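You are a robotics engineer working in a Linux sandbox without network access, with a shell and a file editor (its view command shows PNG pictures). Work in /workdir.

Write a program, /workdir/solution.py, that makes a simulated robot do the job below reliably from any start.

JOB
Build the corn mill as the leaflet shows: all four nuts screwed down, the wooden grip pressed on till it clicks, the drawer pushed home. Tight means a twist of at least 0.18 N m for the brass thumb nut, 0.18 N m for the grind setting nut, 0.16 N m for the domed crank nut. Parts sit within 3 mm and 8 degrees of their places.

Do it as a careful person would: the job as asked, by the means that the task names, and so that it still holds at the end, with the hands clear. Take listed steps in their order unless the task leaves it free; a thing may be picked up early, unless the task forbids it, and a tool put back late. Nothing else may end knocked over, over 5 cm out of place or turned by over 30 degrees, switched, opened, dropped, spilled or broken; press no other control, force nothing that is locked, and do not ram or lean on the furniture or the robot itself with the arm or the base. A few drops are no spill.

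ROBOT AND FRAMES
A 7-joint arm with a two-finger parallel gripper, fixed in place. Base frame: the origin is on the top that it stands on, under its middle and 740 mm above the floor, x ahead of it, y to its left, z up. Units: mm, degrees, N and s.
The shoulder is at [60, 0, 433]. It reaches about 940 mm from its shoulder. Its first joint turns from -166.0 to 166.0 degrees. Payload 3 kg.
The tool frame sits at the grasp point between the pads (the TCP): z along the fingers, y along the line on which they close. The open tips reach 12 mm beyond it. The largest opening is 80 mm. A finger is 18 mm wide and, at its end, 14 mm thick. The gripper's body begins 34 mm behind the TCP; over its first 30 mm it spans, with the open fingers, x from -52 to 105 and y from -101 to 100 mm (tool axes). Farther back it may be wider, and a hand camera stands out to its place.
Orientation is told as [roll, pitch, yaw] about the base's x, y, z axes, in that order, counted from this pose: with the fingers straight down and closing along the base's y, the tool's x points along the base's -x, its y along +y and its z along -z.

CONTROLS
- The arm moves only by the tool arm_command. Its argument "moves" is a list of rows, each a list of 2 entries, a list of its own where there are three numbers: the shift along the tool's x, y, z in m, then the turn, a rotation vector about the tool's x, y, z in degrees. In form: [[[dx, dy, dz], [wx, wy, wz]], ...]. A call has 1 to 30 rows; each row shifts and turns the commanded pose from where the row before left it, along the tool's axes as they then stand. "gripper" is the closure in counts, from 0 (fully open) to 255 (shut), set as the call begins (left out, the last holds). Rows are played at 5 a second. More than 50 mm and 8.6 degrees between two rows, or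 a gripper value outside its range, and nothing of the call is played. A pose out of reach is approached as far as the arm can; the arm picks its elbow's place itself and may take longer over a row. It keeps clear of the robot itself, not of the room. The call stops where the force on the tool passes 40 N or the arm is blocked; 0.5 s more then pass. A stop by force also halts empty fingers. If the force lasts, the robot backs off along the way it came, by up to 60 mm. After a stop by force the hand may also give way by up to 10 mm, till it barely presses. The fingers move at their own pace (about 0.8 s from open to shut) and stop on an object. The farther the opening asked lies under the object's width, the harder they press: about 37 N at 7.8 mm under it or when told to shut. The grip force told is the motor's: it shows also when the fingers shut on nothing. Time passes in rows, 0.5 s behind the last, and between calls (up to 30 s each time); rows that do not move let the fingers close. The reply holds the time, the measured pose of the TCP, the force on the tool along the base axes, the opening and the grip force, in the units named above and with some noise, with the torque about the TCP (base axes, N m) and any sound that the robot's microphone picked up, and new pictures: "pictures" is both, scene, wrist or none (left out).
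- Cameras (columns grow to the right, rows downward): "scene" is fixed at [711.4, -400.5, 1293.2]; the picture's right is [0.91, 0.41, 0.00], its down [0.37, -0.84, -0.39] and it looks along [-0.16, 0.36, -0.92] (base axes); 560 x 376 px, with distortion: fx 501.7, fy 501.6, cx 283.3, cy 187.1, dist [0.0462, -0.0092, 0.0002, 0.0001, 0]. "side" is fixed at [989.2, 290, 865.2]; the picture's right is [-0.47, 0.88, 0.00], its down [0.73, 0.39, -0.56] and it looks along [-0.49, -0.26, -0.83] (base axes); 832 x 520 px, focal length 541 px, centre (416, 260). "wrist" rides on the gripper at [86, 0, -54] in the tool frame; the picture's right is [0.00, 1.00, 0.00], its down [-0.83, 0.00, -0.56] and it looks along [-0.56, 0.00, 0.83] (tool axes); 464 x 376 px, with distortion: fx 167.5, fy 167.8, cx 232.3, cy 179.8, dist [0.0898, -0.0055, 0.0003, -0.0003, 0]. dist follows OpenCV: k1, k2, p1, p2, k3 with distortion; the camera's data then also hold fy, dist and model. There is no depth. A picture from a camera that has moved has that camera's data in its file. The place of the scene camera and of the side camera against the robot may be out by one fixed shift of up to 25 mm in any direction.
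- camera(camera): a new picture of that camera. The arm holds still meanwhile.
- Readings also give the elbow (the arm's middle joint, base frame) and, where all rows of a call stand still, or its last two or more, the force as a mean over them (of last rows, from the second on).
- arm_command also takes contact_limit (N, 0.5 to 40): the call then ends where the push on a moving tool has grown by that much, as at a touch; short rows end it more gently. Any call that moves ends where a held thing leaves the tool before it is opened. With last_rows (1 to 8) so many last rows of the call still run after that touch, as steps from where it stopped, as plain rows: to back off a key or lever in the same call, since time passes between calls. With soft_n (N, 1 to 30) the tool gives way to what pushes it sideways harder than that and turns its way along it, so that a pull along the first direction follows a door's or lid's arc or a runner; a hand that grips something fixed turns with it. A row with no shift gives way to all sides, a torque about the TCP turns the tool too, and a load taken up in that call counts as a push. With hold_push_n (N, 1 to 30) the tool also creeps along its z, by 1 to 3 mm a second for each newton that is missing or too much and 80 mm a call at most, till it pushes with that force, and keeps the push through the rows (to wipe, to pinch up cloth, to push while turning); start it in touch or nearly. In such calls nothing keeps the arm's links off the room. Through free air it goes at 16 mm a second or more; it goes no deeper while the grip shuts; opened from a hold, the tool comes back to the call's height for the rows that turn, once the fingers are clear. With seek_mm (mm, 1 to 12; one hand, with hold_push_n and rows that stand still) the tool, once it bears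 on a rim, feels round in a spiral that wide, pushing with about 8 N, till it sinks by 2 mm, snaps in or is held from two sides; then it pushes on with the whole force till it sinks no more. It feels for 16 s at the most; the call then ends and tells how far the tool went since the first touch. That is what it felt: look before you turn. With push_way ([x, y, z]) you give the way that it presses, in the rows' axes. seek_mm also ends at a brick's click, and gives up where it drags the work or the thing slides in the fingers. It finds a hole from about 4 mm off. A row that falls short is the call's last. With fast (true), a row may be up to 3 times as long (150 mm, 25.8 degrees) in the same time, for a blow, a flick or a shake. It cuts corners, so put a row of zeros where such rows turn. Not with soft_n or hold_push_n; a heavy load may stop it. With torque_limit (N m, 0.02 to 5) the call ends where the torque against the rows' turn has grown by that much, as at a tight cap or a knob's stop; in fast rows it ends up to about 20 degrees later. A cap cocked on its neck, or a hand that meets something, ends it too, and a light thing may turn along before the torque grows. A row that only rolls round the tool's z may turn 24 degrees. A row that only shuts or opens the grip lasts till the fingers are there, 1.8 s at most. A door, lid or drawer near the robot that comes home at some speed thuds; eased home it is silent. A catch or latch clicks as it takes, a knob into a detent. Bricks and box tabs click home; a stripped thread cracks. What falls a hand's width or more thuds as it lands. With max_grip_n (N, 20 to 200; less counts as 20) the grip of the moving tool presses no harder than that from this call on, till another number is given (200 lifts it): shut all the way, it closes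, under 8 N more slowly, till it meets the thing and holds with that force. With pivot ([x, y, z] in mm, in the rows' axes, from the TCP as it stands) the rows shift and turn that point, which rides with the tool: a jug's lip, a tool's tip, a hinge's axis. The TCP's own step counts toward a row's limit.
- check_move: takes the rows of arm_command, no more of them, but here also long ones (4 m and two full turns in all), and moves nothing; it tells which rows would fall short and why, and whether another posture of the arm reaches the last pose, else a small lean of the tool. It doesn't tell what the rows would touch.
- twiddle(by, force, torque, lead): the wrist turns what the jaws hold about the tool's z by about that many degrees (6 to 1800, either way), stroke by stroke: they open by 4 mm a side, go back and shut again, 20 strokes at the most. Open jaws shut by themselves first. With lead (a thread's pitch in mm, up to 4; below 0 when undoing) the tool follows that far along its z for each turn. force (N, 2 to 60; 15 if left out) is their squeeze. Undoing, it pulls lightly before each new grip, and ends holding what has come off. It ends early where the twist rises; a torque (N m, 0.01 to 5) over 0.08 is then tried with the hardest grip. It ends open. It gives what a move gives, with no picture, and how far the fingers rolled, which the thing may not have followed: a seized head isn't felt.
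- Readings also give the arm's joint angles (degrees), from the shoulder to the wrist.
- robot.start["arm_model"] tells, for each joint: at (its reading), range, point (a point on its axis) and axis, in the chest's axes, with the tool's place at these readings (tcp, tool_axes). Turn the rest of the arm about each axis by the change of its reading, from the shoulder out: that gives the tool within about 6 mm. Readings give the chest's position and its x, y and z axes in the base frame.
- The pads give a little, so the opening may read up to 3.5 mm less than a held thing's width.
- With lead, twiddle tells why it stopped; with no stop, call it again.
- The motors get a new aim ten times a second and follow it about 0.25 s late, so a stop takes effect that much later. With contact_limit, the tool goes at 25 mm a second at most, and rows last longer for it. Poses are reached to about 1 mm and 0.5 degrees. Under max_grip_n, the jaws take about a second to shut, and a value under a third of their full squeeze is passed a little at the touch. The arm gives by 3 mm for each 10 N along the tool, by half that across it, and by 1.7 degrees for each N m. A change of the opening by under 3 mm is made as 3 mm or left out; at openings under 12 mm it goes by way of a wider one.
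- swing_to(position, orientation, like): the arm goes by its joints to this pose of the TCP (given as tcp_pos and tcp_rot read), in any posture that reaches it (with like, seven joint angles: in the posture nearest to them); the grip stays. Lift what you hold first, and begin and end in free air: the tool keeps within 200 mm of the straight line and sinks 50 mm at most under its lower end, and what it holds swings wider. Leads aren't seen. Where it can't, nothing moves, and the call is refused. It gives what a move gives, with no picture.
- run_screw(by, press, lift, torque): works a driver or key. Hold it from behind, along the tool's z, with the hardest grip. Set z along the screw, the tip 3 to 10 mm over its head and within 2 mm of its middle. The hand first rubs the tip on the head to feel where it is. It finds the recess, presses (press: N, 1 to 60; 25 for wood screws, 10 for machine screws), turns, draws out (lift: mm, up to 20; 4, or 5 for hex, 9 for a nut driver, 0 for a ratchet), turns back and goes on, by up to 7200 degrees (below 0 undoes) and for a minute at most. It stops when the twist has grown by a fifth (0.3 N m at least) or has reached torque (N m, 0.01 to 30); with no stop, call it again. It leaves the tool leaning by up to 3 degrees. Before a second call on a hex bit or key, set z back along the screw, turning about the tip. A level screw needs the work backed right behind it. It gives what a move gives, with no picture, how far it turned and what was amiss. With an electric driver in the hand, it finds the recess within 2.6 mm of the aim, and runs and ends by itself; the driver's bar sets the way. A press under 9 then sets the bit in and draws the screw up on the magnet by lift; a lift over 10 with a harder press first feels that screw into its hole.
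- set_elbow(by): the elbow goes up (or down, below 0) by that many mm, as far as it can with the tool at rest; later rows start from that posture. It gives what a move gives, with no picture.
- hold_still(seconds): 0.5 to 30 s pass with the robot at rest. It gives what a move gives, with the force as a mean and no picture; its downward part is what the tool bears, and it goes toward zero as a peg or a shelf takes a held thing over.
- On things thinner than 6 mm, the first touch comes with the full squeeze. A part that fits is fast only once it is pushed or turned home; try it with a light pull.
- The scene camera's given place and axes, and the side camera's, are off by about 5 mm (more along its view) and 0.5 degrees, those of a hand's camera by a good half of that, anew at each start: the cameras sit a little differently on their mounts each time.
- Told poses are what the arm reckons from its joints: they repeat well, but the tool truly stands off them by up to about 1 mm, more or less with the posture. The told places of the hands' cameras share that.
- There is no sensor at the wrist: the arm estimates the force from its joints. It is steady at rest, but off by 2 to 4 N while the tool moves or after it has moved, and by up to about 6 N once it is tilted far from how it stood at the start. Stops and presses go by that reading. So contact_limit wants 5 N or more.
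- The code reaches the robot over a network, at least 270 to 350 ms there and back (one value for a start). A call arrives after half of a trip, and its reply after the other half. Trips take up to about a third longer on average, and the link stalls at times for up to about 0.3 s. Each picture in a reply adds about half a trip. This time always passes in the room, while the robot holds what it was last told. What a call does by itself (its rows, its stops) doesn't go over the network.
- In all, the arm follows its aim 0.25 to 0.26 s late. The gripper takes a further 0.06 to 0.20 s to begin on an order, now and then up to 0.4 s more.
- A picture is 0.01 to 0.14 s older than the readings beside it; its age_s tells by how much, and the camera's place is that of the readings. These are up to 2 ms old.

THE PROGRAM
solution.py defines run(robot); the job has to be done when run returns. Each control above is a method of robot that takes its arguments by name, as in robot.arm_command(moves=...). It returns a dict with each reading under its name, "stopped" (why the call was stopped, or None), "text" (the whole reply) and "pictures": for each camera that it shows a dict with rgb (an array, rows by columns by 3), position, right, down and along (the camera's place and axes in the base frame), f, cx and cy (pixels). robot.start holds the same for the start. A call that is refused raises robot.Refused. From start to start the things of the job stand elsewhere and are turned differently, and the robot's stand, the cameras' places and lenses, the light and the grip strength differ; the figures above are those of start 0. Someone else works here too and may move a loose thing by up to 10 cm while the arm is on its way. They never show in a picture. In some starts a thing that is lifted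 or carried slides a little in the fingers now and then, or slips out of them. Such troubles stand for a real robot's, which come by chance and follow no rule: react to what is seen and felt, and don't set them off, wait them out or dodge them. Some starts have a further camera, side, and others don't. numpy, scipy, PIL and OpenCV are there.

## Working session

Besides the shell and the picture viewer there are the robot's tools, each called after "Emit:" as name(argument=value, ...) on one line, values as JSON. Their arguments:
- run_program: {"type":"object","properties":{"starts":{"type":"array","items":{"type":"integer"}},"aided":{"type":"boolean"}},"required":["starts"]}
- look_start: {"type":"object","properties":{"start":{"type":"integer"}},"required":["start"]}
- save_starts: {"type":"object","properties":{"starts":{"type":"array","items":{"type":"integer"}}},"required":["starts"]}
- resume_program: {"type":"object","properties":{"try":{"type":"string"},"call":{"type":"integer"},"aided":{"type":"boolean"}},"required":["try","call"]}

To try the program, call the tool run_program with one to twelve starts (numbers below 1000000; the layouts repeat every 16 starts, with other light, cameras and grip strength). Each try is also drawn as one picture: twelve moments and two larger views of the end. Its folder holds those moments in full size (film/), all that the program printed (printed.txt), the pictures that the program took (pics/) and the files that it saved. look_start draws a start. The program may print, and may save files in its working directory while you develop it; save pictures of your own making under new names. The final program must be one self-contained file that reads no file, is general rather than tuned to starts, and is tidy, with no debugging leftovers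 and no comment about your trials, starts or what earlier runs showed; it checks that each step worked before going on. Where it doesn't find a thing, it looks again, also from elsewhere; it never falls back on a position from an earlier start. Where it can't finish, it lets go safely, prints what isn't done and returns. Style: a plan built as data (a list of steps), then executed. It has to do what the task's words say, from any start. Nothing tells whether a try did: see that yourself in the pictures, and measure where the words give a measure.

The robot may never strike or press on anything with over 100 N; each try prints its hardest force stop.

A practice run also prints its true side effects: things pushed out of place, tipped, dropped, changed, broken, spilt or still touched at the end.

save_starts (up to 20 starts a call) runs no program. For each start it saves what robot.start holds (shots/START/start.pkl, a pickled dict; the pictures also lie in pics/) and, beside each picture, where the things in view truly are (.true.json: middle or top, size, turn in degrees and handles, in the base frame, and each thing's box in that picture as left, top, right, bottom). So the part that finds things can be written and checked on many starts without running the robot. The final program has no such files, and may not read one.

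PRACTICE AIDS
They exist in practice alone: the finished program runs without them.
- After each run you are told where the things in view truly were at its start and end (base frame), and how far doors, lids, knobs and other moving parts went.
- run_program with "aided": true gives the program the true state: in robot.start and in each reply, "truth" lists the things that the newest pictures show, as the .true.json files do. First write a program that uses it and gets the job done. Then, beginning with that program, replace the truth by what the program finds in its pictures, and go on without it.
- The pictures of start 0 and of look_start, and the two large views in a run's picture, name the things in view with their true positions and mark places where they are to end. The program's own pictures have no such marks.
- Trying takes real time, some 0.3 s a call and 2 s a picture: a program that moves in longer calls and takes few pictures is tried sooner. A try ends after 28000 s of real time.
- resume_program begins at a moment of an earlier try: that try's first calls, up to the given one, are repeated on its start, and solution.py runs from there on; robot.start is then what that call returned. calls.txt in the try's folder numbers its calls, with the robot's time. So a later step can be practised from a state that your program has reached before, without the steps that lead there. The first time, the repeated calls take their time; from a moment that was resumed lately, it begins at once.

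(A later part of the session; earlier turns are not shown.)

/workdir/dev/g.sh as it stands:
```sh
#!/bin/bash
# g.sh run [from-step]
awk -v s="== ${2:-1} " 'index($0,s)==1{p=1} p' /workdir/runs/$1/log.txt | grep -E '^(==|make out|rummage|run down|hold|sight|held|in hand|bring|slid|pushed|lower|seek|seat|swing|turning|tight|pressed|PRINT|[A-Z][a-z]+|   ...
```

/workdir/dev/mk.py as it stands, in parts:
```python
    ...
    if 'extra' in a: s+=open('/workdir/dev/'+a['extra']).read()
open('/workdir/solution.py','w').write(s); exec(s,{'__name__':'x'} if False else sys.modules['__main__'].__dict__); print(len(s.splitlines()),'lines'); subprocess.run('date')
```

```bash
cd /workdir && cat src/f_bench.py src/g_hold.py
```

```text
# ---------------------------------------------------------------- what is known of the table

KIT = (HOPPER, DRAWER, CRANK, CONE, RING, GRIND_NUT, GRIP, THUMB_NUT, THUMB_NUT, SPRING, DOMED_NUT)


@dataclass(eq=False)
class Part:
    kind: Kind
    place: np.ndarray
    fitted: bool = False
    lost: bool = False  # whether its place is only a guess
    stray: bool = False  # whether it has left the place where it was laid out
    views: list = field(default_factory=list)  # the close views of it as it lies now

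    @property
    def middle(self):
        return pose(*apply(self.place, self.kind.middle))


def overlap(a, b):
    """Whether the two parts would take up the same room."""
    return any(one.kind.shape.way_out(one.place, apply(other.place, other.kind.probes), UP, 2.0) > 0
               for one, other in ((a, b), (b, a)))


def share_out(kinds, found):
    """Gives each of the kinds a spot of its own from the (merit, part) pairs, with the most merit in all."""
    spots, table = [], {}
    for merit, part in best_first(found):
        spot = next((spot for spot in spots if overlap(spot, part)), part)
        if spot is part:
            spots.append(part)
        table.setdefault((part.kind, spot), (merit, part))
    merits = np.reshape([table.get((kind, spot), [0])[0] for kind in kinds for spot in spots], (len(kinds), len(spots)))
    pairs = [(kinds[row], spots[column]) for row, column in zip(*linear_sum_assignment(merits, maximize=True))]
    return [table[pair] for pair in pairs if pair in table]


def spots_between(parts):
    """Bare places on the kit's boards: half way between two parts, and clear of the pegs and rests under them."""
    pairs = [(a.middle, b.middle) for a, b in combinations(parts, 2) if 70 < gap(a.middle, b.middle) < 190]
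    spots = [pose(*(a[:2, 3] + b[:2, 3]) / 2, BOARD) for a, b in pairs]
    return [spot for spot in spots
            if all(gap(spot, part.middle) > (32 if part.kind.laid_out == BOARD else 80) for part in parts)]


class Bench:
    """The mill, the leaflet and the parts, as the cameras have shown them."""

    def __init__(self, arm):
        self.arm, self.mount = arm, np.eye(4)
        self.mill, self.parts, self.first_views, self.spots = None, [], [], []

    def others(self, *but):
        return [(part.kind.shape, part.place) for part in self.parts if part not in but and not part.lost]

    def look(self):
        picture = self.arm.robot.camera(camera="wrist")["pictures"]["wrist"]
        return View(picture, self.arm.tool, self.arm.opening).correct(self.mount)

    def look_from(self, tool):
        self.arm.move(arc_path(self.arm.aim, tool), tolerance=FAR, gripper=0)
        return self.look()

    def find_mill(self):
        """Picks the mill out of the fixed cameras' pictures, and makes sure of it from above."""
        pictures = self.arm.robot.start["pictures"]
        guesses = [guess for name in ("scene", "side") if name in pictures
                   for guess in Search([View(pictures[name])], (350, -150), 750, 5.0).find(BODY, count=6)]
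        for _, guess in best_first(guesses)[:6]:
            self.arm.travel(above(hand([*guess[:2, 3], 320], bearing(guess[:2, 3]))), gripper=0)
            found = Search([self.look()], guess[:2, 3], 250, 3.0).find(BODY, count=4)
            note("mill", [round(merit, 2) for merit, _ in found])
            if found and found[0][0] > 0.13:
                return found[0][1]
        raise Trouble("the mill's body is not to be seen")

    def survey(self):
        """Finds the mill, tunes the hand camera on it from four sides, and finds the rest."""
        guess = self.find_mill()
        outward = heading(guess) + 180 * (abs(wrap(heading(guess) - bearing(guess[:2, 3]))) > 90)
        views = [self.look_from(hand([*guess[:2, 3], 225], outward + turn)) for turn in (-90, 0, 85, 165)]
        fits = [fit(views, BODY.shape, guess @ pose(yaw=turn), (5, 5, 0, 0, 0, 3),
                    (8, 8, 6, 6, 4, 4, 3, 2, 2, 1.5, 1.5), mount=np.eye(4)) for turn in (0, 180)]
        place, support, self.mount = max(fits, key=lambda result: result[1])
        note("calibration", show(place), [round(result[1], 2) for result in fits], untwist(self.mount).round(2))
        if support < 0.3:
            raise Trouble("the mill's body does not look as it should")
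        self.mill = Part(BODY, place, fitted=True)
        self.parts = [self.mill]
        views = [view.correct(self.mount) for view in views]
        self.find_leaflet(views)
        views += self.side_views(150, 0)
        self.take_stock(views)
        laid_out = [part for part in self.parts if part.kind in KIT and not part.lost]
        self.first_views = [view.mask([(part.kind.shape, part.place) for part in laid_out]) for view in views]
        self.spots = spots_between(laid_out)

    def side_views(self, x, turn):
        """Pictures of the table from that far out on both sides of the mill."""
        sides = sorted(apply(self.mill.place, [[(x, -10, 230), (x, -110, 230)], [(-x, -110, 230), (-x, -10, 230)]]),
                       key=lambda points: np.linalg.norm(points[0, :2]))
        return [self.look_from(hand(point, bearing(point) + spin + turn))
                for points, spin in zip(sides, (180, 0)) for point in points]

    def find_leaflet(self, views):
        for merit, place in Search(views, self.mill.place[:2, 3], 480, 5.0, self.others()).find(LEAFLET, count=8):
            if (inverse(place) @ self.mill.place)[1, 3] > 0:
                place = place @ pose(yaw=180)
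            note("leaflet", round(merit, 2), show(inverse(self.mill.place) @ place))
            if merit > 0.17:
                self.parts.append(Part(LEAFLET, place))
                return

    def take_stock(self, views):
        """Finds the parts of the kit in the views; those that do not show count as lost."""
        missing = list(KIT)
        for least in (0.3, 0.24):
            search = Search(views, self.mill.place[:2, 3], 500, 2.0, self.others())
            found = [(merit, Part(kind, place)) for kind in dict.fromkeys(missing)
                     for merit, place in search.find(kind, count=4 if kind.period else 12)]
            found = [pair for pair in found if not any(overlap(pair[1], other) for other in self.parts)]
            for merit, part in share_out(missing, found):
                if merit > least:
                    note("found", part.kind.name, round(merit, 2), versus(part))
                    missing.remove(part.kind)
                    self.parts.append(part)
        self.parts += [Part(kind, self.mill.place, lost=True) for kind in missing]

    def cloud(self, near, *but, reach=300):
        """Points on the things round a place."""
        points = np.vstack([apply(place, shape.cloud) for shape, place in self.others(*but)])
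        return points[np.linalg.norm(points[:, :2] - near[:2, 3], axis=1) < reach]

    def close_views(self, point):
        """Pictures of a place from three sides, from as low as the hand can turn over it."""
        arm, polar = self.arm, to_polar(hand(point[:3, 3] + 55 * UP, 0))
        polar[0] = np.clip(polar[0], 290, 730)
        tools = [from_polar(np.r_[polar[:3], spin, 0, 0]) for spin in np.linspace(-60, 160, 17)]
        points = self.cloud(point)
        rise = max(rise_over(hand_bodies(tool, 80), points) for tool in tools)
        tools = [raised(tool, rise) for tool in tools[::8 if to_polar(arm.aim)[3] < 50 else -8]]
        if gap(arm.aim, tools[0]) > 5 or tilt(arm.aim) > 5 or arm.aim[2, 3] < tools[0][2, 3] - 5:
            arm.travel(tools[0], tolerance=FAR)
        return [self.look_from(tool) for tool in tools]

    def make_out(self, part):
        """Works out from a part's close views how it lies near its place; returns (support, place)."""
        kind, others = part.kind, self.others(part)
        search = Search(part.views, part.middle[:2, 3], 45 + np.ptp(kind.shape.corners, axis=0).max(), 1.5, others)
        found = search.find_stray(kind, 3, propped=(25, 55)) + [search.weigh(kind, part.place, kind.slack(5, 5, 10))]
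        found, fits = best_first(found), []
        for merit, start in found[:5]:
            if merit >= 0.6 * found[0][0]:
                support, place = hunt(part.views, kind.shape, [start], kind.slack(3, 3, 10, 6), others, 2)
                lies_flat = any(abs(lean(place) - lean(rest)) < 8 for rest in kind.rests(0)[1:])
                fits.append((support + 0.05 * lies_flat, support, kind.face_up(place)))
        place = best_first(fits)[0][2]
        starts = [kind.upright(place, floor) for floor in {*FLOORS, kind.laid_out} if abs(floor - kind.foot(place)) < 10]
        if starts:
            support, place = hunt(part.views, kind.shape, starts, kind.slack(3), others)
            fits.append((support + 0.08, support, place))
        _, support, place = best_first(fits)[0]
        note("make out", kind.name, round(found[0][0], 2), [(round(f[1], 2), round(lean(f[2]))) for f in fits], "col", round(colour_match(part.views, kind, place), 2), show(place), versus(Part(kind, place)))
        return support * (colour_match(part.views, kind, place) > 0.1), place

    def examine(self, part):
        """Looks closely at where a part is thought to be; tells whether it is there."""
        part.lost = part.stray = True
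        part.views = self.close_views(part.middle)
        support, place = self.make_out(part)
        if support > 0.45:
            part.place, part.lost = place, False
        return not part.lost

    def rummage(self, part):
        """Looks for a lost part where the table has changed since the survey, and then from other places."""
        kind, tried = part.kind, []
        for sweep in (None, (120, -40), (170, 20)):
            self.arm.go(above(self.arm.aim), tolerance=FAR)
            views = (self.side_views(*sweep) if sweep else
                     [self.look_from(view.tool).compare(view) for view in self.first_views])
            found = Search(views, self.mill.place[:2, 3], 500, 2.0, self.others()).find_stray(kind, 8)
            found = [((merit + 0.15) * (0.2 + newness(views, kind, place)), Part(kind, place)) for merit, place in found]
            note("rummage", [(round(m, 2), p.middle[:3, 3].round().tolist()) for m, p in best_first(found)[:6]])
            allowed = len(tried) + 4
            for _, guess in best_first(found):
                if len(tried) < allowed and all(gap(guess.middle, other) > 30 for other in tried):
                    tried.append(guess.middle)
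                    part.place = guess.place
                    if self.examine(part):
                        return
        raise Trouble(f"the {kind.name} is not to be seen")

    def loose(self, kind):
        """A part of that kind that is not fitted yet: one that has gone astray, or the one nearest to the mill."""
        part = min((part for part in self.parts if part.kind is kind and not part.fitted),
                   key=lambda part: (not part.stray, part.lost, gap(part.place, self.mill.place)))
        if part.lost:
            self.rummage(part)
        return part

    def sight(self, part):
        """Measures a loose part once more as the hand comes near it."""
        kind, others = part.kind, self.others(part)
        view = self.look()
        part.views.append(view)
        slack = kind.slack(4) if lean(part.place) < 0.01 else kind.slack(2, 2, 4)
        _, place = hunt(part.views, kind.shape, [part.place], slack, others)
        support, _ = hunt([view], kind.shape, [place], kind.slack(1, turn=1), others, 0)
        note("sight", kind.name, round(support, 2), change(part.place, place), versus(Part(kind, place)))
        if support < (0.25 if part.stray else 0.4):
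            part.lost = part.stray = True
            raise Trouble(f"the {kind.name} is no longer where it was")
        part.place = place

    def sight_mill(self, view):
        """Follows the mill, with all that is on it, to where the view shows it."""
        others, slack = self.others(self.mill), BODY.slack(2, turn=1)
        place, support, _ = fit([view], BODY.shape, self.mill.place, slack, others=others)
        note("sight mill", round(support, 2), change(self.mill.place, place), versus(Part(BODY, place)))
        if support < 0.3:
            found = Search([view], place[:2, 3], 250, 3.0).find(BODY, count=4)
            starts = [pose(*guess[:2, 3], 0, heading(place) + wrap(heading(guess) - heading(place), 180))
                      for _, guess in found]
            support, place = hunt([view], BODY.shape, [place, *starts], BODY.slack(4, turn=2), others)
        if support >= 0.3:
            shift = place @ inverse(self.mill.place)
            for part in self.parts:
                if part.fitted:
                    part.place = shift @ part.place


# ---------------------------------------------------------------- ways to hold the parts

PITCHES = (0, 15, -15, 30, -30, 42, 52)
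CARRY_HEIGHT = 66.0  # clears all that stands loose on the table
LEEWAY = 16.0
STAND_OFF = 70.0


@dataclass(frozen=True, eq=False)
class Hold:
    tool: np.ndarray  # the tool's pose in the part's frame
    width: float  # what the jaws read when they hold it
    cant: float = 0.0  # how far the hand leans across a wall, which the part follows as the jaws shut
    margin: float = 3.0  # how much room the hand leaves round itself

    @property
    def opening(self):
        return round(self.width + 7 + 2 * self.margin)

    def grasp(self, place):
        return place @ self.tool @ pose(roll=self.cant)


def holds_across(width, height, x=0.0, yaws=range(0, 360, 30)):
    """Holds that take a part between the jaws, with the finger tips just above its foot at the lowest."""
    def lowest(pitch):
        return 1.5 + 12.5 * np.cos(np.radians(pitch)) + 9.5 * np.sin(np.radians(abs(pitch)))
    return [Hold(hand((x, 0, max(height, lowest(pitch))), yaw, pitch), width) for yaw in yaws for pitch in PITCHES]


HOLDS = {
    DRAWER: [Hold(hand((side * 41.2, 20, 39), 90), 4.5, cant)
             for side in (-1, 1) for cant in (0, -8, 8, -14, 14, -20, 20, -28, 28)],
    SPRING: holds_across(17, 0),
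    RING: holds_across(52, 24, yaws=range(30, 360, 60)),
    CONE: holds_across(17, 52),
    HOPPER: [Hold(pose(yaw=turn) @ hand((44.6, 0, 43), yaw), 3.0) for turn in range(0, 360, 30) for yaw in (90, 270)],
    THUMB_NUT: holds_across(24.5, 16),
    GRIND_NUT: holds_across(40, 0),
    CRANK: holds_across(13.5, 0, 24, (0, 180)),
    DOMED_NUT: holds_across(23, 0),
    GRIP: holds_across(27.5, 28),
}
WAIST_HEIGHTS = {SPRING: 8, CONE: 42, THUMB_NUT: 11, GRIND_NUT: 9.5, DOMED_NUT: 10, GRIP: 25}
SLANTS = np.array([hand((0, 0, 0), 0, pitch, roll) for pitch in range(-48, 61, 3) for roll in (0, -14, 14, -28, 28)])


def waists(part):
    """Frames in a part along whose y axis the jaws can shut on it, with its widths there."""
    if part.kind is RING:
        return [(pose(z=12, yaw=yaw), 52 if yaw % 60 else 59) for yaw in range(0, 360, 30)]
    if part.kind is CRANK:
        return [(pose(x, 0, 5.4, roll=roll), 8 if roll % 180 else 13.5) for x in (50, 30, 75) for roll in range(0, 360, 90)]
    level = np.degrees(np.arctan2(part.place[2, 1], part.place[2, 0]))
    return [(pose(z=WAIST_HEIGHTS[part.kind], yaw=level + yaw), HOLDS[part.kind][0].width)
            for yaw in range(0, 360, 15) if part.kind in WAIST_HEIGHTS]


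def tip_holds(part):
    """Holds that take a part with the finger tips however it lies; some leave no room to spare, for tight corners."""
    floor = part.kind.foot(part.place)
    for frame, width in waists(part):
        for pitch in range(0, 360, 4):
            tool = backed(part.place @ frame @ pose(pitch=pitch), 5)
            if tilt(tool) < 58 and abs(tool[2, 1]) < 0.45:
                tool = raised(tool, max(floor + 2 - apply(tool, fingers(round(width + 13)).corners)[:, 2].min(), 0))
                yield Hold(inverse(part.place) @ tool, width)
                yield Hold(inverse(part.place) @ raised(tool, 2), width, margin=0)


def most_upright(kind, hold):
    """How the hand sets a part down as upright as the floor lets it, as (cost, the tool's pose over the floor)."""
    ups, held = SLANTS[:, 2, :3], inverse(hold.tool)
    palm, tips, foot = (-(points @ ups.T).min(axis=0) for points in
                        (PALM.corners, fingers(hold.opening).corners, apply(held, kind.shape.corners)))
    heights = np.max([palm + 3.1, tips + 1, foot], axis=0)
    cosines = np.abs(ups @ held[:3, 2]) if kind.two_faced else ups @ held[:3, 2]
    leans, tilts = np.degrees(np.arccos(np.clip([cosines, -ups[:, 2]], -1, 1)))
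    costs = 6 * np.maximum(leans, 5) + tilts + (heights - foot) ** 2
    return costs.min(), raised(SLANTS[costs.argmin()], heights[costs.argmin()])


def way_out(tool, opening, points, direction, margin=3.0):
    """How far the hand must go in that direction to be clear of the points."""
    return max(PALM.way_out(tool, points, direction, margin), fingers(opening).way_out(tool, points, direction, margin / 3))


def can_enter(tool, opening, points, margin=3.0):
    """Whether the hand can come down to its stand-off, and go in from there."""
    return (apply(tool, PALM.corners)[:, 2].min() > BOARD + margin
            and way_out(tool, opening, points, -tool[:3, 2], margin) == 0
            and way_out(backed(tool, STAND_OFF), opening, points, UP) == 0)


def hand_bodies(tool, opening):
    return [(PALM, tool), (fingers(opening), tool)]


def rise_over(bodies, points):
    """How far the bodies must rise to clear the points with leeway."""
    return max(shape.way_out(place, points, UP, LEEWAY) for shape, place in bodies)


def carry_path(start, end, opening, kind, held, points):
    """The way that takes a held part from one pose to just over another, no higher than it need be."""
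    path, heights = [start, *arc_path(start, end, 10, 2.5)], []
    for tool in path:
        tool = raised(tool, CARRY_HEIGHT - kind.foot(tool @ held))
        heights.append(tool[2, 3] + rise_over([*hand_bodies(tool, opening), (kind.shape, tool @ held)], points))
    heights = np.minimum(np.maximum.accumulate(heights), np.maximum.accumulate(heights[::-1])[::-1])
    apart = np.abs(np.subtract.outer(*2 * [np.arange(len(path))]))
    heights = (heights - 20 * np.maximum(apart - 1, 0)).max(axis=1)
    path = [raised(tool, height - tool[2, 3]) for tool, height in zip(path, heights)]
    return line_path(start, path[0], 40) + thinned(path)


def thinned(path):
    """The poses of a fine path that make long rows."""
    kept = path[:1]
    for tool, following in zip(path, path[1:]):
        step = untwist(inverse(kept[-1]) @ following)
        if np.linalg.norm(step[:3]) > 46 or np.linalg.norm(step[3:]) > 8:
            kept.append(tool)
    return kept[1:] + path[-1:]
```

```bash
cd /workdir && cat src/h_job.py src/i_steps.py
```

```text
# ---------------------------------------------------------------- handling parts

def easiest_first(options):
    return sorted(options, key=lambda option: option[0])


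def spread_out(options, count=16):
    """The first options whose holds differ from each other by 10 degrees or more."""
    kept = []
    for option in options:
        if all(np.linalg.norm(untwist(inverse(other[1].tool) @ option[1].tool)[3:]) > 10 for other in kept):
            kept.append(option)
        if len(kept) == count:
            break
    return kept


class Job:
    """The robot at its work: takes parts, brings them to the mill and lets them go.

    A target is the pose at which a part is to be let go, in the mill's frame."""

    def __init__(self, robot):
        self.arm = Arm(robot)
        self.bench = Bench(self.arm)
        self.part = self.hold = self.held = self.source = None

    def on_mill(self, place):
        return self.bench.mill.place @ place

    def from_mill(self, place):
        return inverse(self.bench.mill.place) @ place

    def tool_for(self, target):
        return self.on_mill(target) @ inverse(self.held)

    def held_place(self):
        return self.from_mill(self.arm.tool @ self.held)

    def is_holding(self):
        return self.part is not None and self.arm.opening > 0.5 * self.hold.width

    def fitted_at(self, step):
        parts = [part for part in self.bench.parts if part.kind is step.kind and part.fitted]
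        return min(parts, key=lambda part: gap(part.place, self.on_mill(step.seat)))

    def ways_to_seat(self, part, step):
        """(cost, hold, target) options with room for the hand, both where the part lies and at its seat."""
        round_part, round_seat = (self.bench.cloud(place, part) for place in (part.place, self.on_mill(step.seat)))
        options, falls = [], {}
        for hold in HOLDS[part.kind]:
            grasp, ways = hold.grasp(part.place), []
            for turn in np.arange(0, 360, part.kind.period or 30) if can_enter(grasp, hold.opening, round_part) else ():
                seat = step.seat @ pose(yaw=turn)
                tool = self.on_mill(seat) @ hold.tool
                key = (tool.round(1) + 0.0).tobytes()
                if key not in falls:
                    falls[key] = way_out(tool, hold.opening, round_seat, UP)
                if falls[key] <= step.fall:
                    cost = strain(grasp) + strain(tool) + step.fall_cost * falls[key]
                    ways.append((cost, hold, raised(seat, falls[key])))
            options += easiest_first(ways)[:2]
        return options

    def ways_to_stand_up(self, part):
        """(cost, hold, target) options that bring a part to a bare spot, as upright as can be."""
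        kind, points, options = part.kind, self.bench.cloud(part.place, part, reach=FAR), []
        holds = [(cost + strain(hold.grasp(part.place)) - 25 * hold.margin, hold, slant)
                 for hold in tip_holds(part) for cost, slant in [most_upright(kind, hold)]]
        fitting = ((cost, hold, slant) for cost, hold, slant in easiest_first(holds)
                   if can_enter(hold.grasp(part.place), hold.opening, points, hold.margin))
        for cost, hold, slant in spread_out(fitting):
            tools = sorted((spot @ pose(yaw=yaw) @ slant for spot in self.bench.spots for yaw in range(0, 360, 45)),
                           key=strain)
            free = (tool for tool in tools if kind.shape.way_out(tool @ inverse(hold.tool), points, UP, 8) == 0
                    and can_enter(tool, hold.opening, points))
            options += [(cost + strain(tool), hold, self.from_mill(tool @ inverse(hold.tool))) for tool in islice(free, 3)]
        return options

    def choose(self, part, options):
        """The hold and the target of the easiest option that is within the arm's reach, if there is one."""
        arm, points, barred = self.arm, self.bench.cloud(part.place, part, reach=FAR), set()
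        for cost, hold, target in easiest_first(options):
            grasp, end = hold.grasp(part.place), self.on_mill(target) @ hold.tool
            way_in = route(arm.aim, backed(grasp, STAND_OFF)), [backed(grasp, -4), raised(grasp, 18)]
            if hold in barred or not arm.reaches(*way_in):
                barred.add(hold)
            elif arm.reaches(*way_in, carry_path(grasp, end, hold.opening, part.kind, inverse(hold.tool), points), [end]):
                note("hold", len(options), len(barred), round(cost), to_polar(grasp).round(), hold.cant, "to", to_polar(end).round(), show(target))
                return hold, target
        return None

    def take(self, part, hold):
        arm, bench = self.arm, self.bench
        part.views = part.views[:3 * part.stray]
        for go, way in ((arm.travel, STAND_OFF), (arm.go, 32)):
            go(backed(hold.grasp(part.place), way), gripper=closure(hold.opening))
            bench.sight(part)
        if part.stray and not part.kind.period:
            _, place = bench.make_out(part)
            if abs(lean(place) - lean(part.place)) > 30:
                part.place, part.views = place, part.views[::-1]
                raise Trouble(f"the {part.kind.name} lies otherwise than it seemed to")
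        grasp = hold.grasp(part.place)
        arm.line(grasp, 4, rest=1, contact_limit=8)
        if np.linalg.norm(arm.tool[:3, 3] - grasp[:3, 3]) < 4:
            arm.jaws(0)
        if abs(arm.opening - hold.width) > 3:
            arm.jaws(hold.opening)
            part.lost = part.stray = True
            raise Trouble(f"the jaws did not get hold of the {part.kind.name}")
        self.part, self.hold, arm.snapped = part, hold, False
        self.held = inverse(arm.tool @ pose(roll=-hold.cant)) @ part.place
        self.held[1, 3] = inverse(hold.tool)[1, 3]
        self.source = self.held_place()
        note("held", arm.opening, change(inverse(hold.tool), self.held))
        roofed = way_out(grasp, hold.opening, bench.cloud(grasp, part), UP) > 5
        arm.move(line_path(arm.aim, backed(arm.aim, STAND_OFF) if roofed else raised(arm.aim, 18), 6))

    def fetch(self, step):
        """Takes a part for the step, after standing it up where it lies badly; returns its target."""
        for _ in range(5):
            part = self.bench.loose(step.kind)
            self.arm.unwind()
            is_ready = lean(part.place) < (35 if part.kind.period >= 180 else 8)
            choice = is_ready and self.choose(part, self.ways_to_seat(part, step))
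            if choice:
                self.take(part, choice[0])
                return choice[1]
            choice = self.choose(part, self.ways_to_stand_up(part))
            if not choice:
                break
            self.take(part, choice[0])
            self.set_down(choice[1])
        part.lost = part.stray = True
        raise Trouble(f"the hand cannot get at the {part.kind.name}")

    def carry(self, target):
        """Brings the held part to just over the target."""
        arm, part = self.arm, self.part
        points = self.bench.cloud(part.place, part, reach=FAR)
        path = carry_path(arm.aim, self.tool_for(target), self.hold.opening, part.kind, self.held, points)
        probe(self, path)
        if self.is_holding():
            arm.follow(path + path[-1:])
            arm.aim = arm.tool
        if gap(arm.tool, path[-1]) > 10:
            raise Trouble(f"the {part.kind.name} {'did not get there' if self.is_holding() else 'slipped out'}")

    def sight_held(self):
        """Measures the mill, and how the part sits in the fingers, which it may have slid down in."""
        part, kind = self.part, self.part.kind
        part.place = self.arm.tool @ self.held
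        view = self.bench.look()
        slack = kind.slack(2, 2, 3, 2) if kind.period >= 180 else kind.slack(0.3, 2, 0, 0.3)
        support, place = hunt_along([view], kind.shape, part.place, -UP, slack)
        note("in hand", round(support, 2), change(part.place, place), versus(part), versus(Part(part.kind, place)))
        if support > 0.35:
            part.place, self.held = place, inverse(self.arm.tool) @ place
        self.bench.sight_mill(view)

    def align(self, target):
        """Brings the held part right over the target, at the height that the hand has."""
        self.sight_held()
        tool = self.tool_for(target)
        self.arm.move(line_path(self.arm.aim, raised(tool, self.arm.aim[2, 3] - tool[2, 3]), 4, 2))

    def lower(self, height):
        """Lowers the held part till it bears or has that height; tells whether it has."""
        if self.is_holding():
            self.arm.line(raised(self.arm.aim, min(height - self.held_place()[2, 3], 0)), 2, contact_limit=6)
        note("lower", show(self.held_place()), versus(Part(self.part.kind, self.arm.tool @ self.held)))
        return self.held_place()[2, 3] < height + 3 or not self.is_holding()

    def let_go(self):
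        arm, part, self.part = self.arm, self.part, None
        part.place = arm.tool @ self.held
        arm.jaws(self.hold.opening)
        arm.go(backed(arm.aim, STAND_OFF), tolerance=40)
        return part

    def set_down(self, target):
        """Sets the held part down off the mill, and sees how it comes to lie."""
        self.carry(target)
        tool = self.tool_for(target)
        self.arm.go(raised(tool, 20))
        self.arm.line(tool, 2, contact_limit=6)
        self.bench.examine(self.let_go())

    def recover(self):
        """Frees the hand after trouble, and brings it up clear of everything."""
        arm = self.arm
        arm.follow([arm.aim] * 3)
        if self.is_holding():
            self.set_down(self.source)
        elif self.part is not None:
            self.part.lost = self.part.stray = True
            self.part = None
        elif arm.tool[2, 3] < CROSSING_HEIGHT - 40:
            arm.line(backed(arm.aim, STAND_OFF), 5, contact_limit=15)
        arm.go(above(arm.aim), tolerance=FAR)

    def withdraw(self):
        """Leaves the hand empty and well above the work; a part still in it is first lowered till it bears."""
        if self.is_holding():
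            self.lower(0)
            self.let_go()
        self.arm.go(raised(above(self.arm.aim), 60), tolerance=FAR)

    def sits(self, part, seat, axis=UP):
        """Looks at a part on the mill, in doubt from more sides; tells whether it is all the way on its seat."""
        arm, bench = self.arm, self.bench
        part.place, part.fitted = self.on_mill(seat), True
        yaw = bearing(arm.aim[:3, 3]) + to_polar(arm.aim)[3]
        arm.travel(hand([*part.place[:2, 3], 245], yaw) @ pose(x=70), tolerance=60, gripper=0)
        views = [bench.look()]
        bench.sight_mill(views[0])
        slack = np.r_[0.5 + 1.5 * np.abs(axis @ seat[:3, :3]), 1, 1, 1 if part.kind.period else 0]
        for least in (0.45, 0.38):
            support, place = hunt_along(views, part.kind.shape, part.place, bench.mill.place[:3, :3] @ axis, slack,
                                        bench.others(part))
            off = untwist(inverse(part.place) @ place)
            note("seat", part.kind.name, round(support, 2), off.round(1), versus(part))
            if support > least and np.linalg.norm(off[:3]) < 3 and np.linalg.norm(off[3:]) < 7:
                return True
            if len(views) == 1:
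                views += bench.close_views(part.place)
        return False


# ---------------------------------------------------------------- the steps

FRONT = np.array([0.0, -1.0, 0.0])
THREAD_TURNS = 6.1


def survey(job, step):
    job.bench.survey()


def leave_on_seat(job, step, target):
    """Lets the held part go, and counts it as loose again unless it then sits on its seat."""
    part = job.let_go()
    if not job.sits(part, raised(target, step.seat[2, 3] - target[2, 3]) @ pose(pitch=step.sag)):
        part.fitted = False
        job.bench.examine(part)
        raise Trouble(f"the {part.kind.name} does not sit on its seat")


def put_on(job, step):
    """Slides a part down over its pin, feeling for the way where it bears."""
    arm, target = job.arm, job.fetch(step)
    job.carry(target)
    job.align(target)
    for _ in range(4):
        if job.lower(target[2, 3]):
            break
        arm.follow([arm.aim] * 3, hold_push_n=7, seek_mm=3, push_way=(-arm.aim[2, :3]).tolist())
    if job.is_holding() and job.held_place()[2, 3] > target[2, 3] + (16 if step.fall else 6):
        raise Trouble(f"the {step.kind.name} does not go down")
    leave_on_seat(job, step, target)


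def put_on_studs(job, step):
    """Lowers the hopper over both studs; where it bears on one, it is lifted and tried again a little aside."""
    target = job.fetch(step)
    job.carry(target)
    job.align(target)
    job.lower(step.seat[2, 3] + 27)
    for x, y, yaw in ((0, 0, 0), (0, 0, 0), (0, 1, 0), (0, -1, 0), (1, 0, 0), (-1, 0, 0), (0, 0, 0.7), (0, 0, -0.7)):
        job.align(pose(x, y, 0, yaw) @ target)
        if job.lower(target[2, 3]):
            return leave_on_seat(job, step, target)
        job.arm.line(raised(job.arm.aim, max(step.seat[2, 3] + 27 - job.held_place()[2, 3], 4)), 3, contact_limit=15)
    raise Trouble("the hopper does not go over its studs")


def slide_in(job, step):
    """Sets the drawer's back end down on the mill's foot, and slides it in till the foot carries it."""
    arm = job.arm

    def tool_for(y, z, dip=0.0):
        return job.tool_for(pose(0, y, z, roll=-dip))

    job.fetch(step)
    job.carry(pose(0, -225))
    job.align(pose(0, -215))
    arm.go(tool_for(-192, 22))
    job.sight_held()
    arm.line(tool_for(-190, 14.5, 1.7), 3, contact_limit=10)
    way = line_path(arm.aim, tool_for(-160, 14.5, 1.5), 2) + line_path(tool_for(-160, 14.5, 1.5), tool_for(-115, 13), 3)
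    if job.is_holding():
        arm.follow(way, contact_limit=10)
    note("slid", show(job.held_place()))
    if job.held_place()[1, 3] < -135:
        arm.line(tool_for(-205, 16), 3, contact_limit=12)
        raise Trouble("the drawer does not go in")
    job.let_go().fitted = True


def push_home(job, step):
    """Pushes on the drawer's front, with a finger on each side of its knob."""
    arm = job.arm

    def tool_at(y, z=54):
        return job.on_mill(hand((0, y, z), 90, -10))

    arm.travel(tool_at(-170, 110), gripper=closure(40))
    arm.line(tool_at(-170), 5, contact_limit=10)
    for limit in (9, 9, 13):
        arm.line(tool_at(-78), 3, contact_limit=limit)
        note("pushed", job.from_mill(arm.tool)[:3, 3].round(1))
        if job.from_mill(arm.tool)[1, 3] > -86:
            break
        arm.go(tool_at(job.from_mill(arm.tool)[1, 3] - 4))
    arm.move(line_path(arm.aim, tool_at(-150)) + line_path(tool_at(-150), tool_at(-150, 110)))
    if not job.sits(job.fitted_at(step), step.seat, FRONT):
        raise Trouble("the drawer is not home")


def widest_swing(points, place, opening):
    """How far the hand can turn a nut in one stroke without meeting anything, and the yaw to begin at."""
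    best, swing = (0, 0), -5
    for spin in range(-85, 186, 5):
        yaw = bearing(place[:3, 3]) + spin
        swing = swing + 5 if can_enter(hand(place[:3, 3], yaw), opening + 5, points) else -5
        if best[0] < swing <= 235:
            best = swing, yaw
    return min(best[0], 180), best[1]


def screw_down(job, step):
    """Runs a nut down its thread stroke by stroke, then tightens it till the wrist feels the twist."""
    arm, part = job.arm, job.fitted_at(step)
    width, middle = HOLDS[step.kind][0].width, raised(step.seat, 15.5)
    opening, turns = round(width + 9), 0.0
    swing, yaw = widest_swing(job.bench.cloud(part.place, part), job.on_mill(middle), opening)
    note("swing", round(yaw - heading(job.bench.mill.place)) % 360, swing)
    if swing < 40:
        raise Trouble(f"the hand has no room to turn the {part.kind.name}")
    arm.travel(backed(hand(job.on_mill(middle)[:3, 3], yaw), 40), gripper=closure(opening))
    job.bench.sight_mill(job.bench.look())
    start = hand(job.on_mill(middle)[:3, 3], yaw)
    arm.go(backed(start, 30))
    if not arm.line(start, 4, contact_limit=8):
        raise Trouble(f"the fingers met something on the way to the {part.kind.name}")
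    while turns < THREAD_TURNS + 1:
        arm.follow(arm.rolling(swing, step.lead), gripper=255, torque_limit=0.25, max_grip_n=step.squeeze)
        resisted, angle = arm.reply["stopped"], wrap(heading(inverse(start) @ arm.tool) - 90) + 90
        back = arm.rolling(-angle, step.lead)
        arm.follow(back + line_path(back[-1], start), gripper=closure(opening), max_grip_n=200)
        turns += max(angle, 20) / 360
        if resisted and turns > THREAD_TURNS - 0.2:
            break
    note("run down after", round(turns, 1))
    tight = any(tighten(arm, start, torque) for torque in step.torques)
    arm.go(backed(arm.aim, 50))
    if not (job.sits(part, step.seat) and tight):
        raise Trouble(f"the {part.kind.name} is not {'down' if tight else 'tight'}")


def tighten(arm, start, torque):
    """Turns the nut between the jaws a little; tells whether it stood that torque."""
    arm.go(start @ pose(yaw=5))
    return "rose to the torque" in arm.call("twiddle", by=28, force=60, torque=torque)["text"]


def over_crank(job, point, opening, *but):
    """The easiest upright pose of the hand at a point of the mill, with its jaws across the crank."""
    points = job.bench.cloud(job.on_mill(pose(*point)), *but)
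    tools = [job.on_mill(hand(point, yaw, pitch)) for yaw in (270, 90) for pitch in (0, 15, -15, 30)]
    return min(tools, key=lambda tool: strain(tool) + 200 * (not can_enter(tool, opening, points)))


def straighten(job, step):
    """Brings the crank to the middle of its play, by pinching its end."""
    arm, part = job.arm, job.fitted_at(step)
    pinch = job.from_mill(over_crank(job, apply(step.seat, (CRANK_LENGTH, 0, 14)), 50, part))
    arm.travel(backed(job.on_mill(pinch), 45), gripper=closure(50))
    job.bench.sight_mill(job.bench.look())
    if arm.line(job.on_mill(pinch), 4, contact_limit=8):
        arm.follow([arm.aim] * 4, gripper=255)
        arm.jaws(50)
    arm.go(backed(arm.aim, 45))
    if not job.sits(part, step.seat):
        raise Trouble("the crank does not point to the back")


def press_on(job, step):
    """Presses on the grip's top with the shut fingers, harder each time, till it clicks."""
    arm, part = job.arm, job.fitted_at(step)
    top = over_crank(job, apply(step.seat, (0, 0, 38.5 + 12)), 0, part)
    arm.travel(raised(top, 25), gripper=255)
    for limit in (18, 28, 35):
        if not arm.snapped:
            arm.line(raised(top, -16), 1, contact_limit=limit)
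            note("pressed", arm.reply["wrist_force"], change(top, arm.tool))
            arm.go(raised(top, 15))
    if not (job.sits(part, step.seat) and arm.snapped):
        raise Trouble("the grip has not clicked")


@dataclass(frozen=True, eq=False)
class Step:
    name: str
    action: Callable
    kind: Kind = None
    seat: np.ndarray = None  # where the part is to be after the step, in the mill's frame
    fall: float = 0.0  # how far it may slide down by itself where the hand cannot follow
    fall_cost: float = 0.1
    sag: float = 0.0  # how far it tips by its own weight once it is let go
    lead: float = 1.0
    squeeze: float = 200.0
    torques: tuple = (0.25, 0.21, 0.21)  # tried in turn, since weak jaws slip on a small nut


PLAN = [
    Step("find the mill and its parts", survey),
    Step("slide the drawer in", slide_in, DRAWER, pose(0, -115, 12)),
    Step("push the drawer home", push_home, DRAWER, pose(0, -65.3, 12)),
    Step("put the spring on the spindle", put_on, SPRING, pose(z=80), fall=75),
    Step("put the ring burr in its socket", put_on, RING, pose(z=80), fall=60, fall_cost=2.0),
    Step("put the cone burr on the spindle", put_on, CONE, pose(z=96), fall=20),
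    Step("put the hopper on its studs", put_on_studs, HOPPER, pose(z=104), fall=17),
    Step("set the first thumb nut on its stud", put_on, THUMB_NUT, pose(STUD_X, 0, 115)),
    Step("screw the first thumb nut down", screw_down, THUMB_NUT, pose(STUD_X, 0, 109)),
    Step("set the second thumb nut on its stud", put_on, THUMB_NUT, pose(-STUD_X, 0, 115)),
    Step("screw the second thumb nut down", screw_down, THUMB_NUT, pose(-STUD_X, 0, 109)),
    Step("set the grind nut on the spindle", put_on, GRIND_NUT, pose(z=158)),
    Step("screw the grind nut down", screw_down, GRIND_NUT, pose(z=149.3), lead=1.5, squeeze=22),
    Step("put the crank on the square", put_on, CRANK, pose(z=168, yaw=90), sag=8),
    Step("set the domed nut on the spindle", put_on, DOMED_NUT, pose(z=184)),
    Step("screw the domed nut down", screw_down, DOMED_NUT, pose(z=178)),
    Step("straighten the crank", straighten, CRANK, pose(z=168, yaw=90)),
    Step("set the grip on the crank's pin", put_on, GRIP, pose(0, CRANK_LENGTH, 180)),
    Step("press the grip on", press_on, GRIP, pose(0, CRANK_LENGTH, 177.5)),
]
ATTEMPTS = 7


def tries(job, name, action):
    """Runs an action; tells whether it went without trouble."""
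    try:
        action()
        return True
    except (Trouble, job.arm.robot.Refused) as trouble:
        print(f"{name}: {trouble}")
        return False


def carry_out(job, step):
    """Does a step, beginning it anew after trouble; tells whether it got done."""
    for _ in range(ATTEMPTS):
        tries(job, "unwind the arm", job.arm.unwind)
        if tries(job, step.name, lambda: step.action(job, step)):
            return True
        if not any(tries(job, "free the hand", job.recover) for _ in range(3)):
            break
    return False


def run(robot):
    job = Job(robot)
    for number, step in enumerate(PLAN):
        begin(job, step)
        if not carry_out(job, step):
            print("Not done:", "; ".join(step.name for step in PLAN[number:]))
            break
    tries(job, "withdraw", job.withdraw)
```

```bash
cd /workdir && dev/g.sh 019_start0 7 200
```

```text
== 7 set the first thumb nut on its stud cpu36
hold 118 0 8 [202.0,-4.0,24.0,34.0,0.0,0.0] 0.0 to [404.0,-16.0,131.0,30.0,0.0,0.0] [83.1,0.0,115.0] yaw 150.0 lean 0.0
sight thumb nut 0.74 [-0.5,-1.2,0.0,0.0,0.0,0.0] TRUE[0.5,0.9,0.0]
sight thumb nut 0.8 [0.2,0.2,0.0,0.0,0.0,0.0] TRUE[0.3,0.7,0.0]
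held 25.3 [0.3,0.2,0.4,0.2,0.5,0.0]
in hand 0.76 [-0.1,0.2,-0.3,0.0,0.0,-0.0] TRUE[1.3,0.5,-0.5] TRUE[1.4,0.3,-0.2]
sight mill 0.46 [-0.7,0.6,0.0,0.0,0.0,0.4] TRUE[-0.8,0.1,0.0] y0
     > stopped in row 9: the force on the tool changed by as much as was asked; the commanded pose now lies on the row's line,as far along as the tool got
lower [81.9,-1.0,126.0] yaw 150.1 lean 0.2 TRUE[0.4,-0.1,-0.0] tilt1
     > the tool went since the first touch: [-2.2,-1.1,-11.0]
     > stopped in row 3: it sank and bears again,or is held from two sides; the commanded pose is now the measured one
lower [84.7,-0.5,114.9] yaw 150.1 lean 0.3 TRUE[0.9,0.1,0.1]
sight mill 0.62 [-0.2,-0.1,0.0,0.0,0.0,-0.3] TRUE[-0.9,0.0,0.0] y1
seat thumb nut 0.91 [-0.0,-0.1,-1.1,0.2,0.1,-0.0] TRUE[-0.7,-0.4,0.0]
== 8 screw the first thumb nut down cpu37
PRINT unwind the arm: it found no way there; nothing moved
swing 230 100
sight mill 0.58 [1.8,-0.1,0.0,0.0,0.0,0.2] TRUE[0.9,0.3,0.0] y0
     > stopped in row 6: the torque grew by the amount asked; the commanded pose is now the measured one
run down after 6.0
     > fingers rolled: 1.0
     > strokes: 2
     > stopped: the twist at the wrist rose to the torque asked for
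sight mill 0.63 [-1.4,-0.4,0.0,0.0,0.0,-0.1] TRUE[-0.4,-0.4,0.0] y0
seat thumb nut 0.74 [0.3,-0.2,-1.2,0.3,0.3,-0.0] TRUE[-0.2,-0.7,0.0]
== 9 set the second thumb nut on its stud cpu39
     > would fall short: row 9,10,11 (row 9: the arm would meet the robot's body; short by 40.0 mm and 0.0 degrees; no clear posture reaches the last pose from here; it does with the tool turned by [0
     > would fall short: row 9,10,11 (row 9: the arm would meet the robot's body; short by 38.0 mm and 0.0 degrees; no clear posture reaches the last pose from here; it does with the tool turned by [-
     > would fall short: row 14,15,16,17 (row 14: joint 4,7 at its end (1 is at the shoulder); short by 10.0 mm and 0.0 degrees; no clear posture reaches the last pose from here; it does with the tool
     > would fall short: row 10,11,12,13 (row 10: the arm would meet the robot's body; short by 27.0 mm and 0.0 degrees; another posture of the arm reaches the last pose)
     > would fall short: row 9,10,11 (row 9: the arm would meet the robot's body; short by 24.0 mm and 0.0 degrees; no clear posture reaches the last pose from here; it does with the tool turned by [-
     > would fall short: row 12,13,14,15 (row 12: joint 4 at its end (1 is at the shoulder); short by 11.0 mm and 0.0 degrees; no clear posture reaches the last pose from here; it does with the tool t
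     > would fall short: row 11,12 (row 11: the arm would meet the robot's body; short by 55.0 mm and 0.0 degrees; no clear posture reaches the last pose from here; it does with the tool turned by [-8
     > would fall short: row 10,11 (row 10: the arm would meet the robot's body; short by 60.0 mm and 0.0 degrees; no clear posture reaches the last pose from here; it does with the tool turned by [0.
     > would fall short: row 10,11,12,13 (row 10: joint 4 at its end (1 is at the shoulder); short by 12.0 mm and 0.0 degrees; no clear posture reaches the last pose from here; it does with the tool t
     > would fall short: row 10,11 (row 10: the arm would meet the robot's body; short by 62.0 mm and 0.0 degrees; no clear posture reaches the last pose from here; it does with the tool turned by [7.
     > would fall short: row 12,13 (row 12: the arm would meet the robot's body; short by 69.0 mm and 0.0 degrees; no clear posture reaches the last pose from here; it does with the tool turned by [-1
hold 114 11 74 [133.0,-8.0,25.0,158.0,11.0,28.0] 0.0 to [554.0,-7.0,132.0,142.0,19.0,24.0] [-83.1,0.0,115.0] yaw 150.0 lean 0.0
sight thumb nut 0.8 [0.7,-1.2,0.0,0.0,0.0,0.0] TRUE[0.2,0.1,0.0]
sight thumb nut 0.7 [0.2,-0.2,0.0,0.0,0.0,0.0] TRUE[-0.0,0.3,0.0]
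held 25.0 [0.1,-0.0,1.0,0.0,0.1,-0.1]
in hand 0.93 [0.9,-0.2,-0.4,0.0,-0.0,-0.0] TRUE[-0.6,1.3,0.2] tilt1 TRUE[-1.4,1.7,0.6] tilt1
sight mill 0.5 [1.2,0.2,0.0,0.0,0.0,-0.0] TRUE[0.8,0.1,0.0] y0
     > stopped in row 23: the force on the tool changed by as much as was asked; the commanded pose now lies on the row's line,as far along as the tool got
lower [-84.0,-0.1,124.7] yaw 150.2 lean 0.2 TRUE[-0.8,0.8,0.3] tilt1
     > the tool went since the first touch: [0.0,0.1,0.0]
     > stopped in row 3: it sank and bears again,or is held from two sides; the commanded pose is now the measured one
lower [-84.3,1.0,114.8] yaw 149.5 lean 0.0 TRUE[-1.3,0.7,0.2]
sight mill 0.54 [-0.1,-0.5,0.0,0.0,0.0,-0.2] TRUE[0.8,-0.4,0.0] y1
seat thumb nut 0.87 [0.2,0.2,-0.4,-0.2,0.1,0.0] TRUE[-0.0,-0.0,0.0]
== 10 screw the second thumb nut down cpu41
swing 343 35
PRINT screw the second thumb nut down: the hand has no room to turn the thumb nut
swing 343 35
PRINT screw the second thumb nut down: the hand has no room to turn the thumb nut
swing 343 35
PRINT screw the second thumb nut down: the hand has no room to turn the thumb nut
swing 343 35
PRINT screw the second thumb nut down: the hand has no room to turn the thumb nut
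swing 343 35
PRINT screw the second thumb nut down: the hand has no room to turn the thumb nut
swing 343 35
PRINT screw the second thumb nut down: the hand has no room to turn the thumb nut
swing 343 35
PRINT screw the second thumb nut down: the hand has no room to turn the thumb nut
PRINT Not done: screw the second thumb nut down; set the grind nut on the spindle; screw the grind nut down; put the crank on the square; set the domed nut on the spindle; screw the domed nut down; st
```

```bash
cd /workdir && sed -i 's/; print(len(s.splitlines()),/; import builtins; builtins.print(len(s.splitlines()),/' dev/mk.py && grep -n -A12 "def widest_swing" /tmp/src_v3/i_steps.py; awk '/^== 7 /{p=1} /^== 9/{p=0} p' runs/019_start0/log.txt | grep -v '^landed' | cut -c1-210 | head -40
```

```text
60:def widest_swing(job, part, place, opening):
61-    """The yaw from which the hand can turn a nut farthest without meeting anything, and how far that is."""
62-    points, best, swing = job.bench.cloud(place, part), (0, 0), -5
63-    for yaw in bearing(place[:3, 3]) + np.arange(-70, 201, 5):
64-        swing = swing + 5 if can_enter(hand(place[:3, 3], yaw), opening + 5, points) else -5
65-        best = max(best, (swing, yaw))
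66-    return best[::-1]
67-
68-
69-def screw_down(job, step):
70-    arm, part = job.arm, job.fitted_at(step)
71-    opening, middle = HOLDS[step.kind][0].width + 9, raised(step.seat, 15.5)
72-    yaw, swing = widest_swing(job, part, job.on_mill(middle), opening)
== 7 set the first thumb nut on its stud cpu36
#122 check_move 
     > every row is in reach
#123 check_move 
     > every row is in reach
hold 118 0 8 [202.0,-4.0,24.0,34.0,0.0,0.0] 0.0 to [404.0,-16.0,131.0,30.0,0.0,0.0] [83.1,0.0,115.0] yaw 150.0 lean 0.0
#124 arm13 gripper=134 t282 p[261.5,-12.8,95.0] r[0.2,0.1,30.0] F[-0.5,0.5,-1.0] M0.04 w37.8 g0.0 j7 -111 ez650
#125 camera camera=wrist
sight thumb nut 0.74 [-0.5,-1.2,0.0,0.0,0.0,0.0] TRUE[0.5,0.9,0.0]
#126 arm3 gripper=134 t284 p[262.1,-13.9,56.0] r[0.2,0.1,30.0] F[-0.5,-0.3,0.5] M-0.08 w37.8 g0.1 j7 -114 ez598
#127 camera camera=wrist
sight thumb nut 0.8 [0.2,0.2,0.0,0.0,0.0,0.0] TRUE[0.3,0.7,0.0]
#128 arm10 contact_limit=8 t288 p[261.3,-13.8,23.7] r[-0.3,0.2,30.0] F[-0.2,-0.1,-0.2] M0.11 w37.8 g0.1 j7 -116 ez558
#129 arm1 gripper=255 t290 p[261.3,-13.9,23.6] r[-0.4,-0.3,30.0] F[-0.3,-0.8,-0.8] M0.11 w25.3 g37.2 j7 -116 ez557
held 25.3 [0.3,0.2,0.4,0.2,0.5,0.0]
#130 arm4  t291 p[260.9,-12.9,41.5] r[-0.3,-0.3,30.0] F[0.6,0.2,-1.3] M0.03 w25.3 g36.6 j7 -115 ez579
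#131 arm9  t294 p[448.3,-112.5,156.1] r[-0.5,-0.1,14.4] F[-0.4,0.4,-1.3] M-0.01 w25.0 g36.8 j7 -81 ez636
#132 camera camera=wrist
in hand 0.76 [-0.1,0.2,-0.3,0.0,0.0,-0.0] TRUE[1.3,0.5,-0.5] TRUE[1.4,0.3,-0.2]
sight mill 0.46 [-0.7,0.6,0.0,0.0,0.0,0.4] TRUE[-0.8,0.1,0.0] y0
#133 arm2  t296 p[449.6,-111.6,155.8] r[-0.5,-0.1,14.9] F[-0.8,0.9,-1.0] M0.04 w25.0 g36.6 j7 -82 ez636
#134 arm13 contact_limit=6 t299 p[450.3,-111.1,141.9] r[-0.5,-0.1,14.9] F[-0.4,-0.7,1.0] M0.05 w25.0 g36.6 j7 -83 ez628
     > stopped in row 9: the force on the tool changed by as much as was asked; the commanded pose now lies on the row's line,as far along as the tool got
lower [81.9,-1.0,126.0] yaw 150.1 lean 0.2 TRUE[0.4,-0.1,-0.0] tilt1
#135 arm3 hold_push_n=7 seek_mm=3 push_way=[0.0,0.01,1.0] t303 p[447.8,-112.4,130.8] r[-0.2,-0.1,14.9] F[0.7,0.3,0.0] M0.1 w24.6 g36.8 j7 -85 ez623
     > the tool went since the first touch: [-2.2,-1.1,-11.0]
     > stopped in row 3: it sank and bears again,or is held from two sides; the commanded pose is now the measured one
#136 arm1 contact_limit=6 t304 p[447.8,-112.4,130.8] r[-0.2,-0.1,14.9] F[0.8,0.5,-0.6] M0.09 w24.6 g37.1 j7 -85 ez623
lower [84.7,-0.5,114.9] yaw 150.1 lean 0.3 TRUE[0.9,0.1,0.1]
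#137 arm1 gripper=134 t306 p[447.8,-112.4,130.8] r[-0.2,-0.1,14.9] F[0.5,0.3,-0.7] M0.12 w37.8 g0.0 j7 -85 ez623
#138 arm4  t307 p[447.6,-111.9,200.7] r[-0.2,-0.1,14.9] F[-0.3,0.5,-1.0] M-0.1 w37.8 g0.0 j7 -77 ez663
#139 arm6 gripper=0 t309 p[382.3,-130.2,245.7] r[0.0,0.2,14.9] F[0.0,0.3,-0.3] M0.15 w80.0 g0.0 j7 -78 ez682
#140 camera camera=wrist
sight mill 0.62 [-0.2,-0.1,0.0,0.0,0.0,-0.3] TRUE[-0.9,0.0,0.0] y1
seat thumb nut 0.91 [-0.0,-0.1,-1.1,0.2,0.1,-0.0] TRUE[-0.7,-0.4,0.0]
== 8 screw the first thumb nut down cpu37
#141 arm2  t312 p[382.2,-130.3,260.1] r[0.0,0.2,14.9] F[-0.4,-0.4,-0.7] M0.03 w80.0 g0.1 j7 -77 ez679 N z115 y178
#142 arm7  t314 p[560.3,-202.4,380.0] r[0.1,-0.1,23.0] F[0.2,0.0,-0.1] M-0.09 w80.0 g0.1 j7 -73 ez689 N z115 y178
#143 swing_to REFUSED it found no way there; nothing moved
PRINT unwind the arm: it found no way there; nothing moved
```

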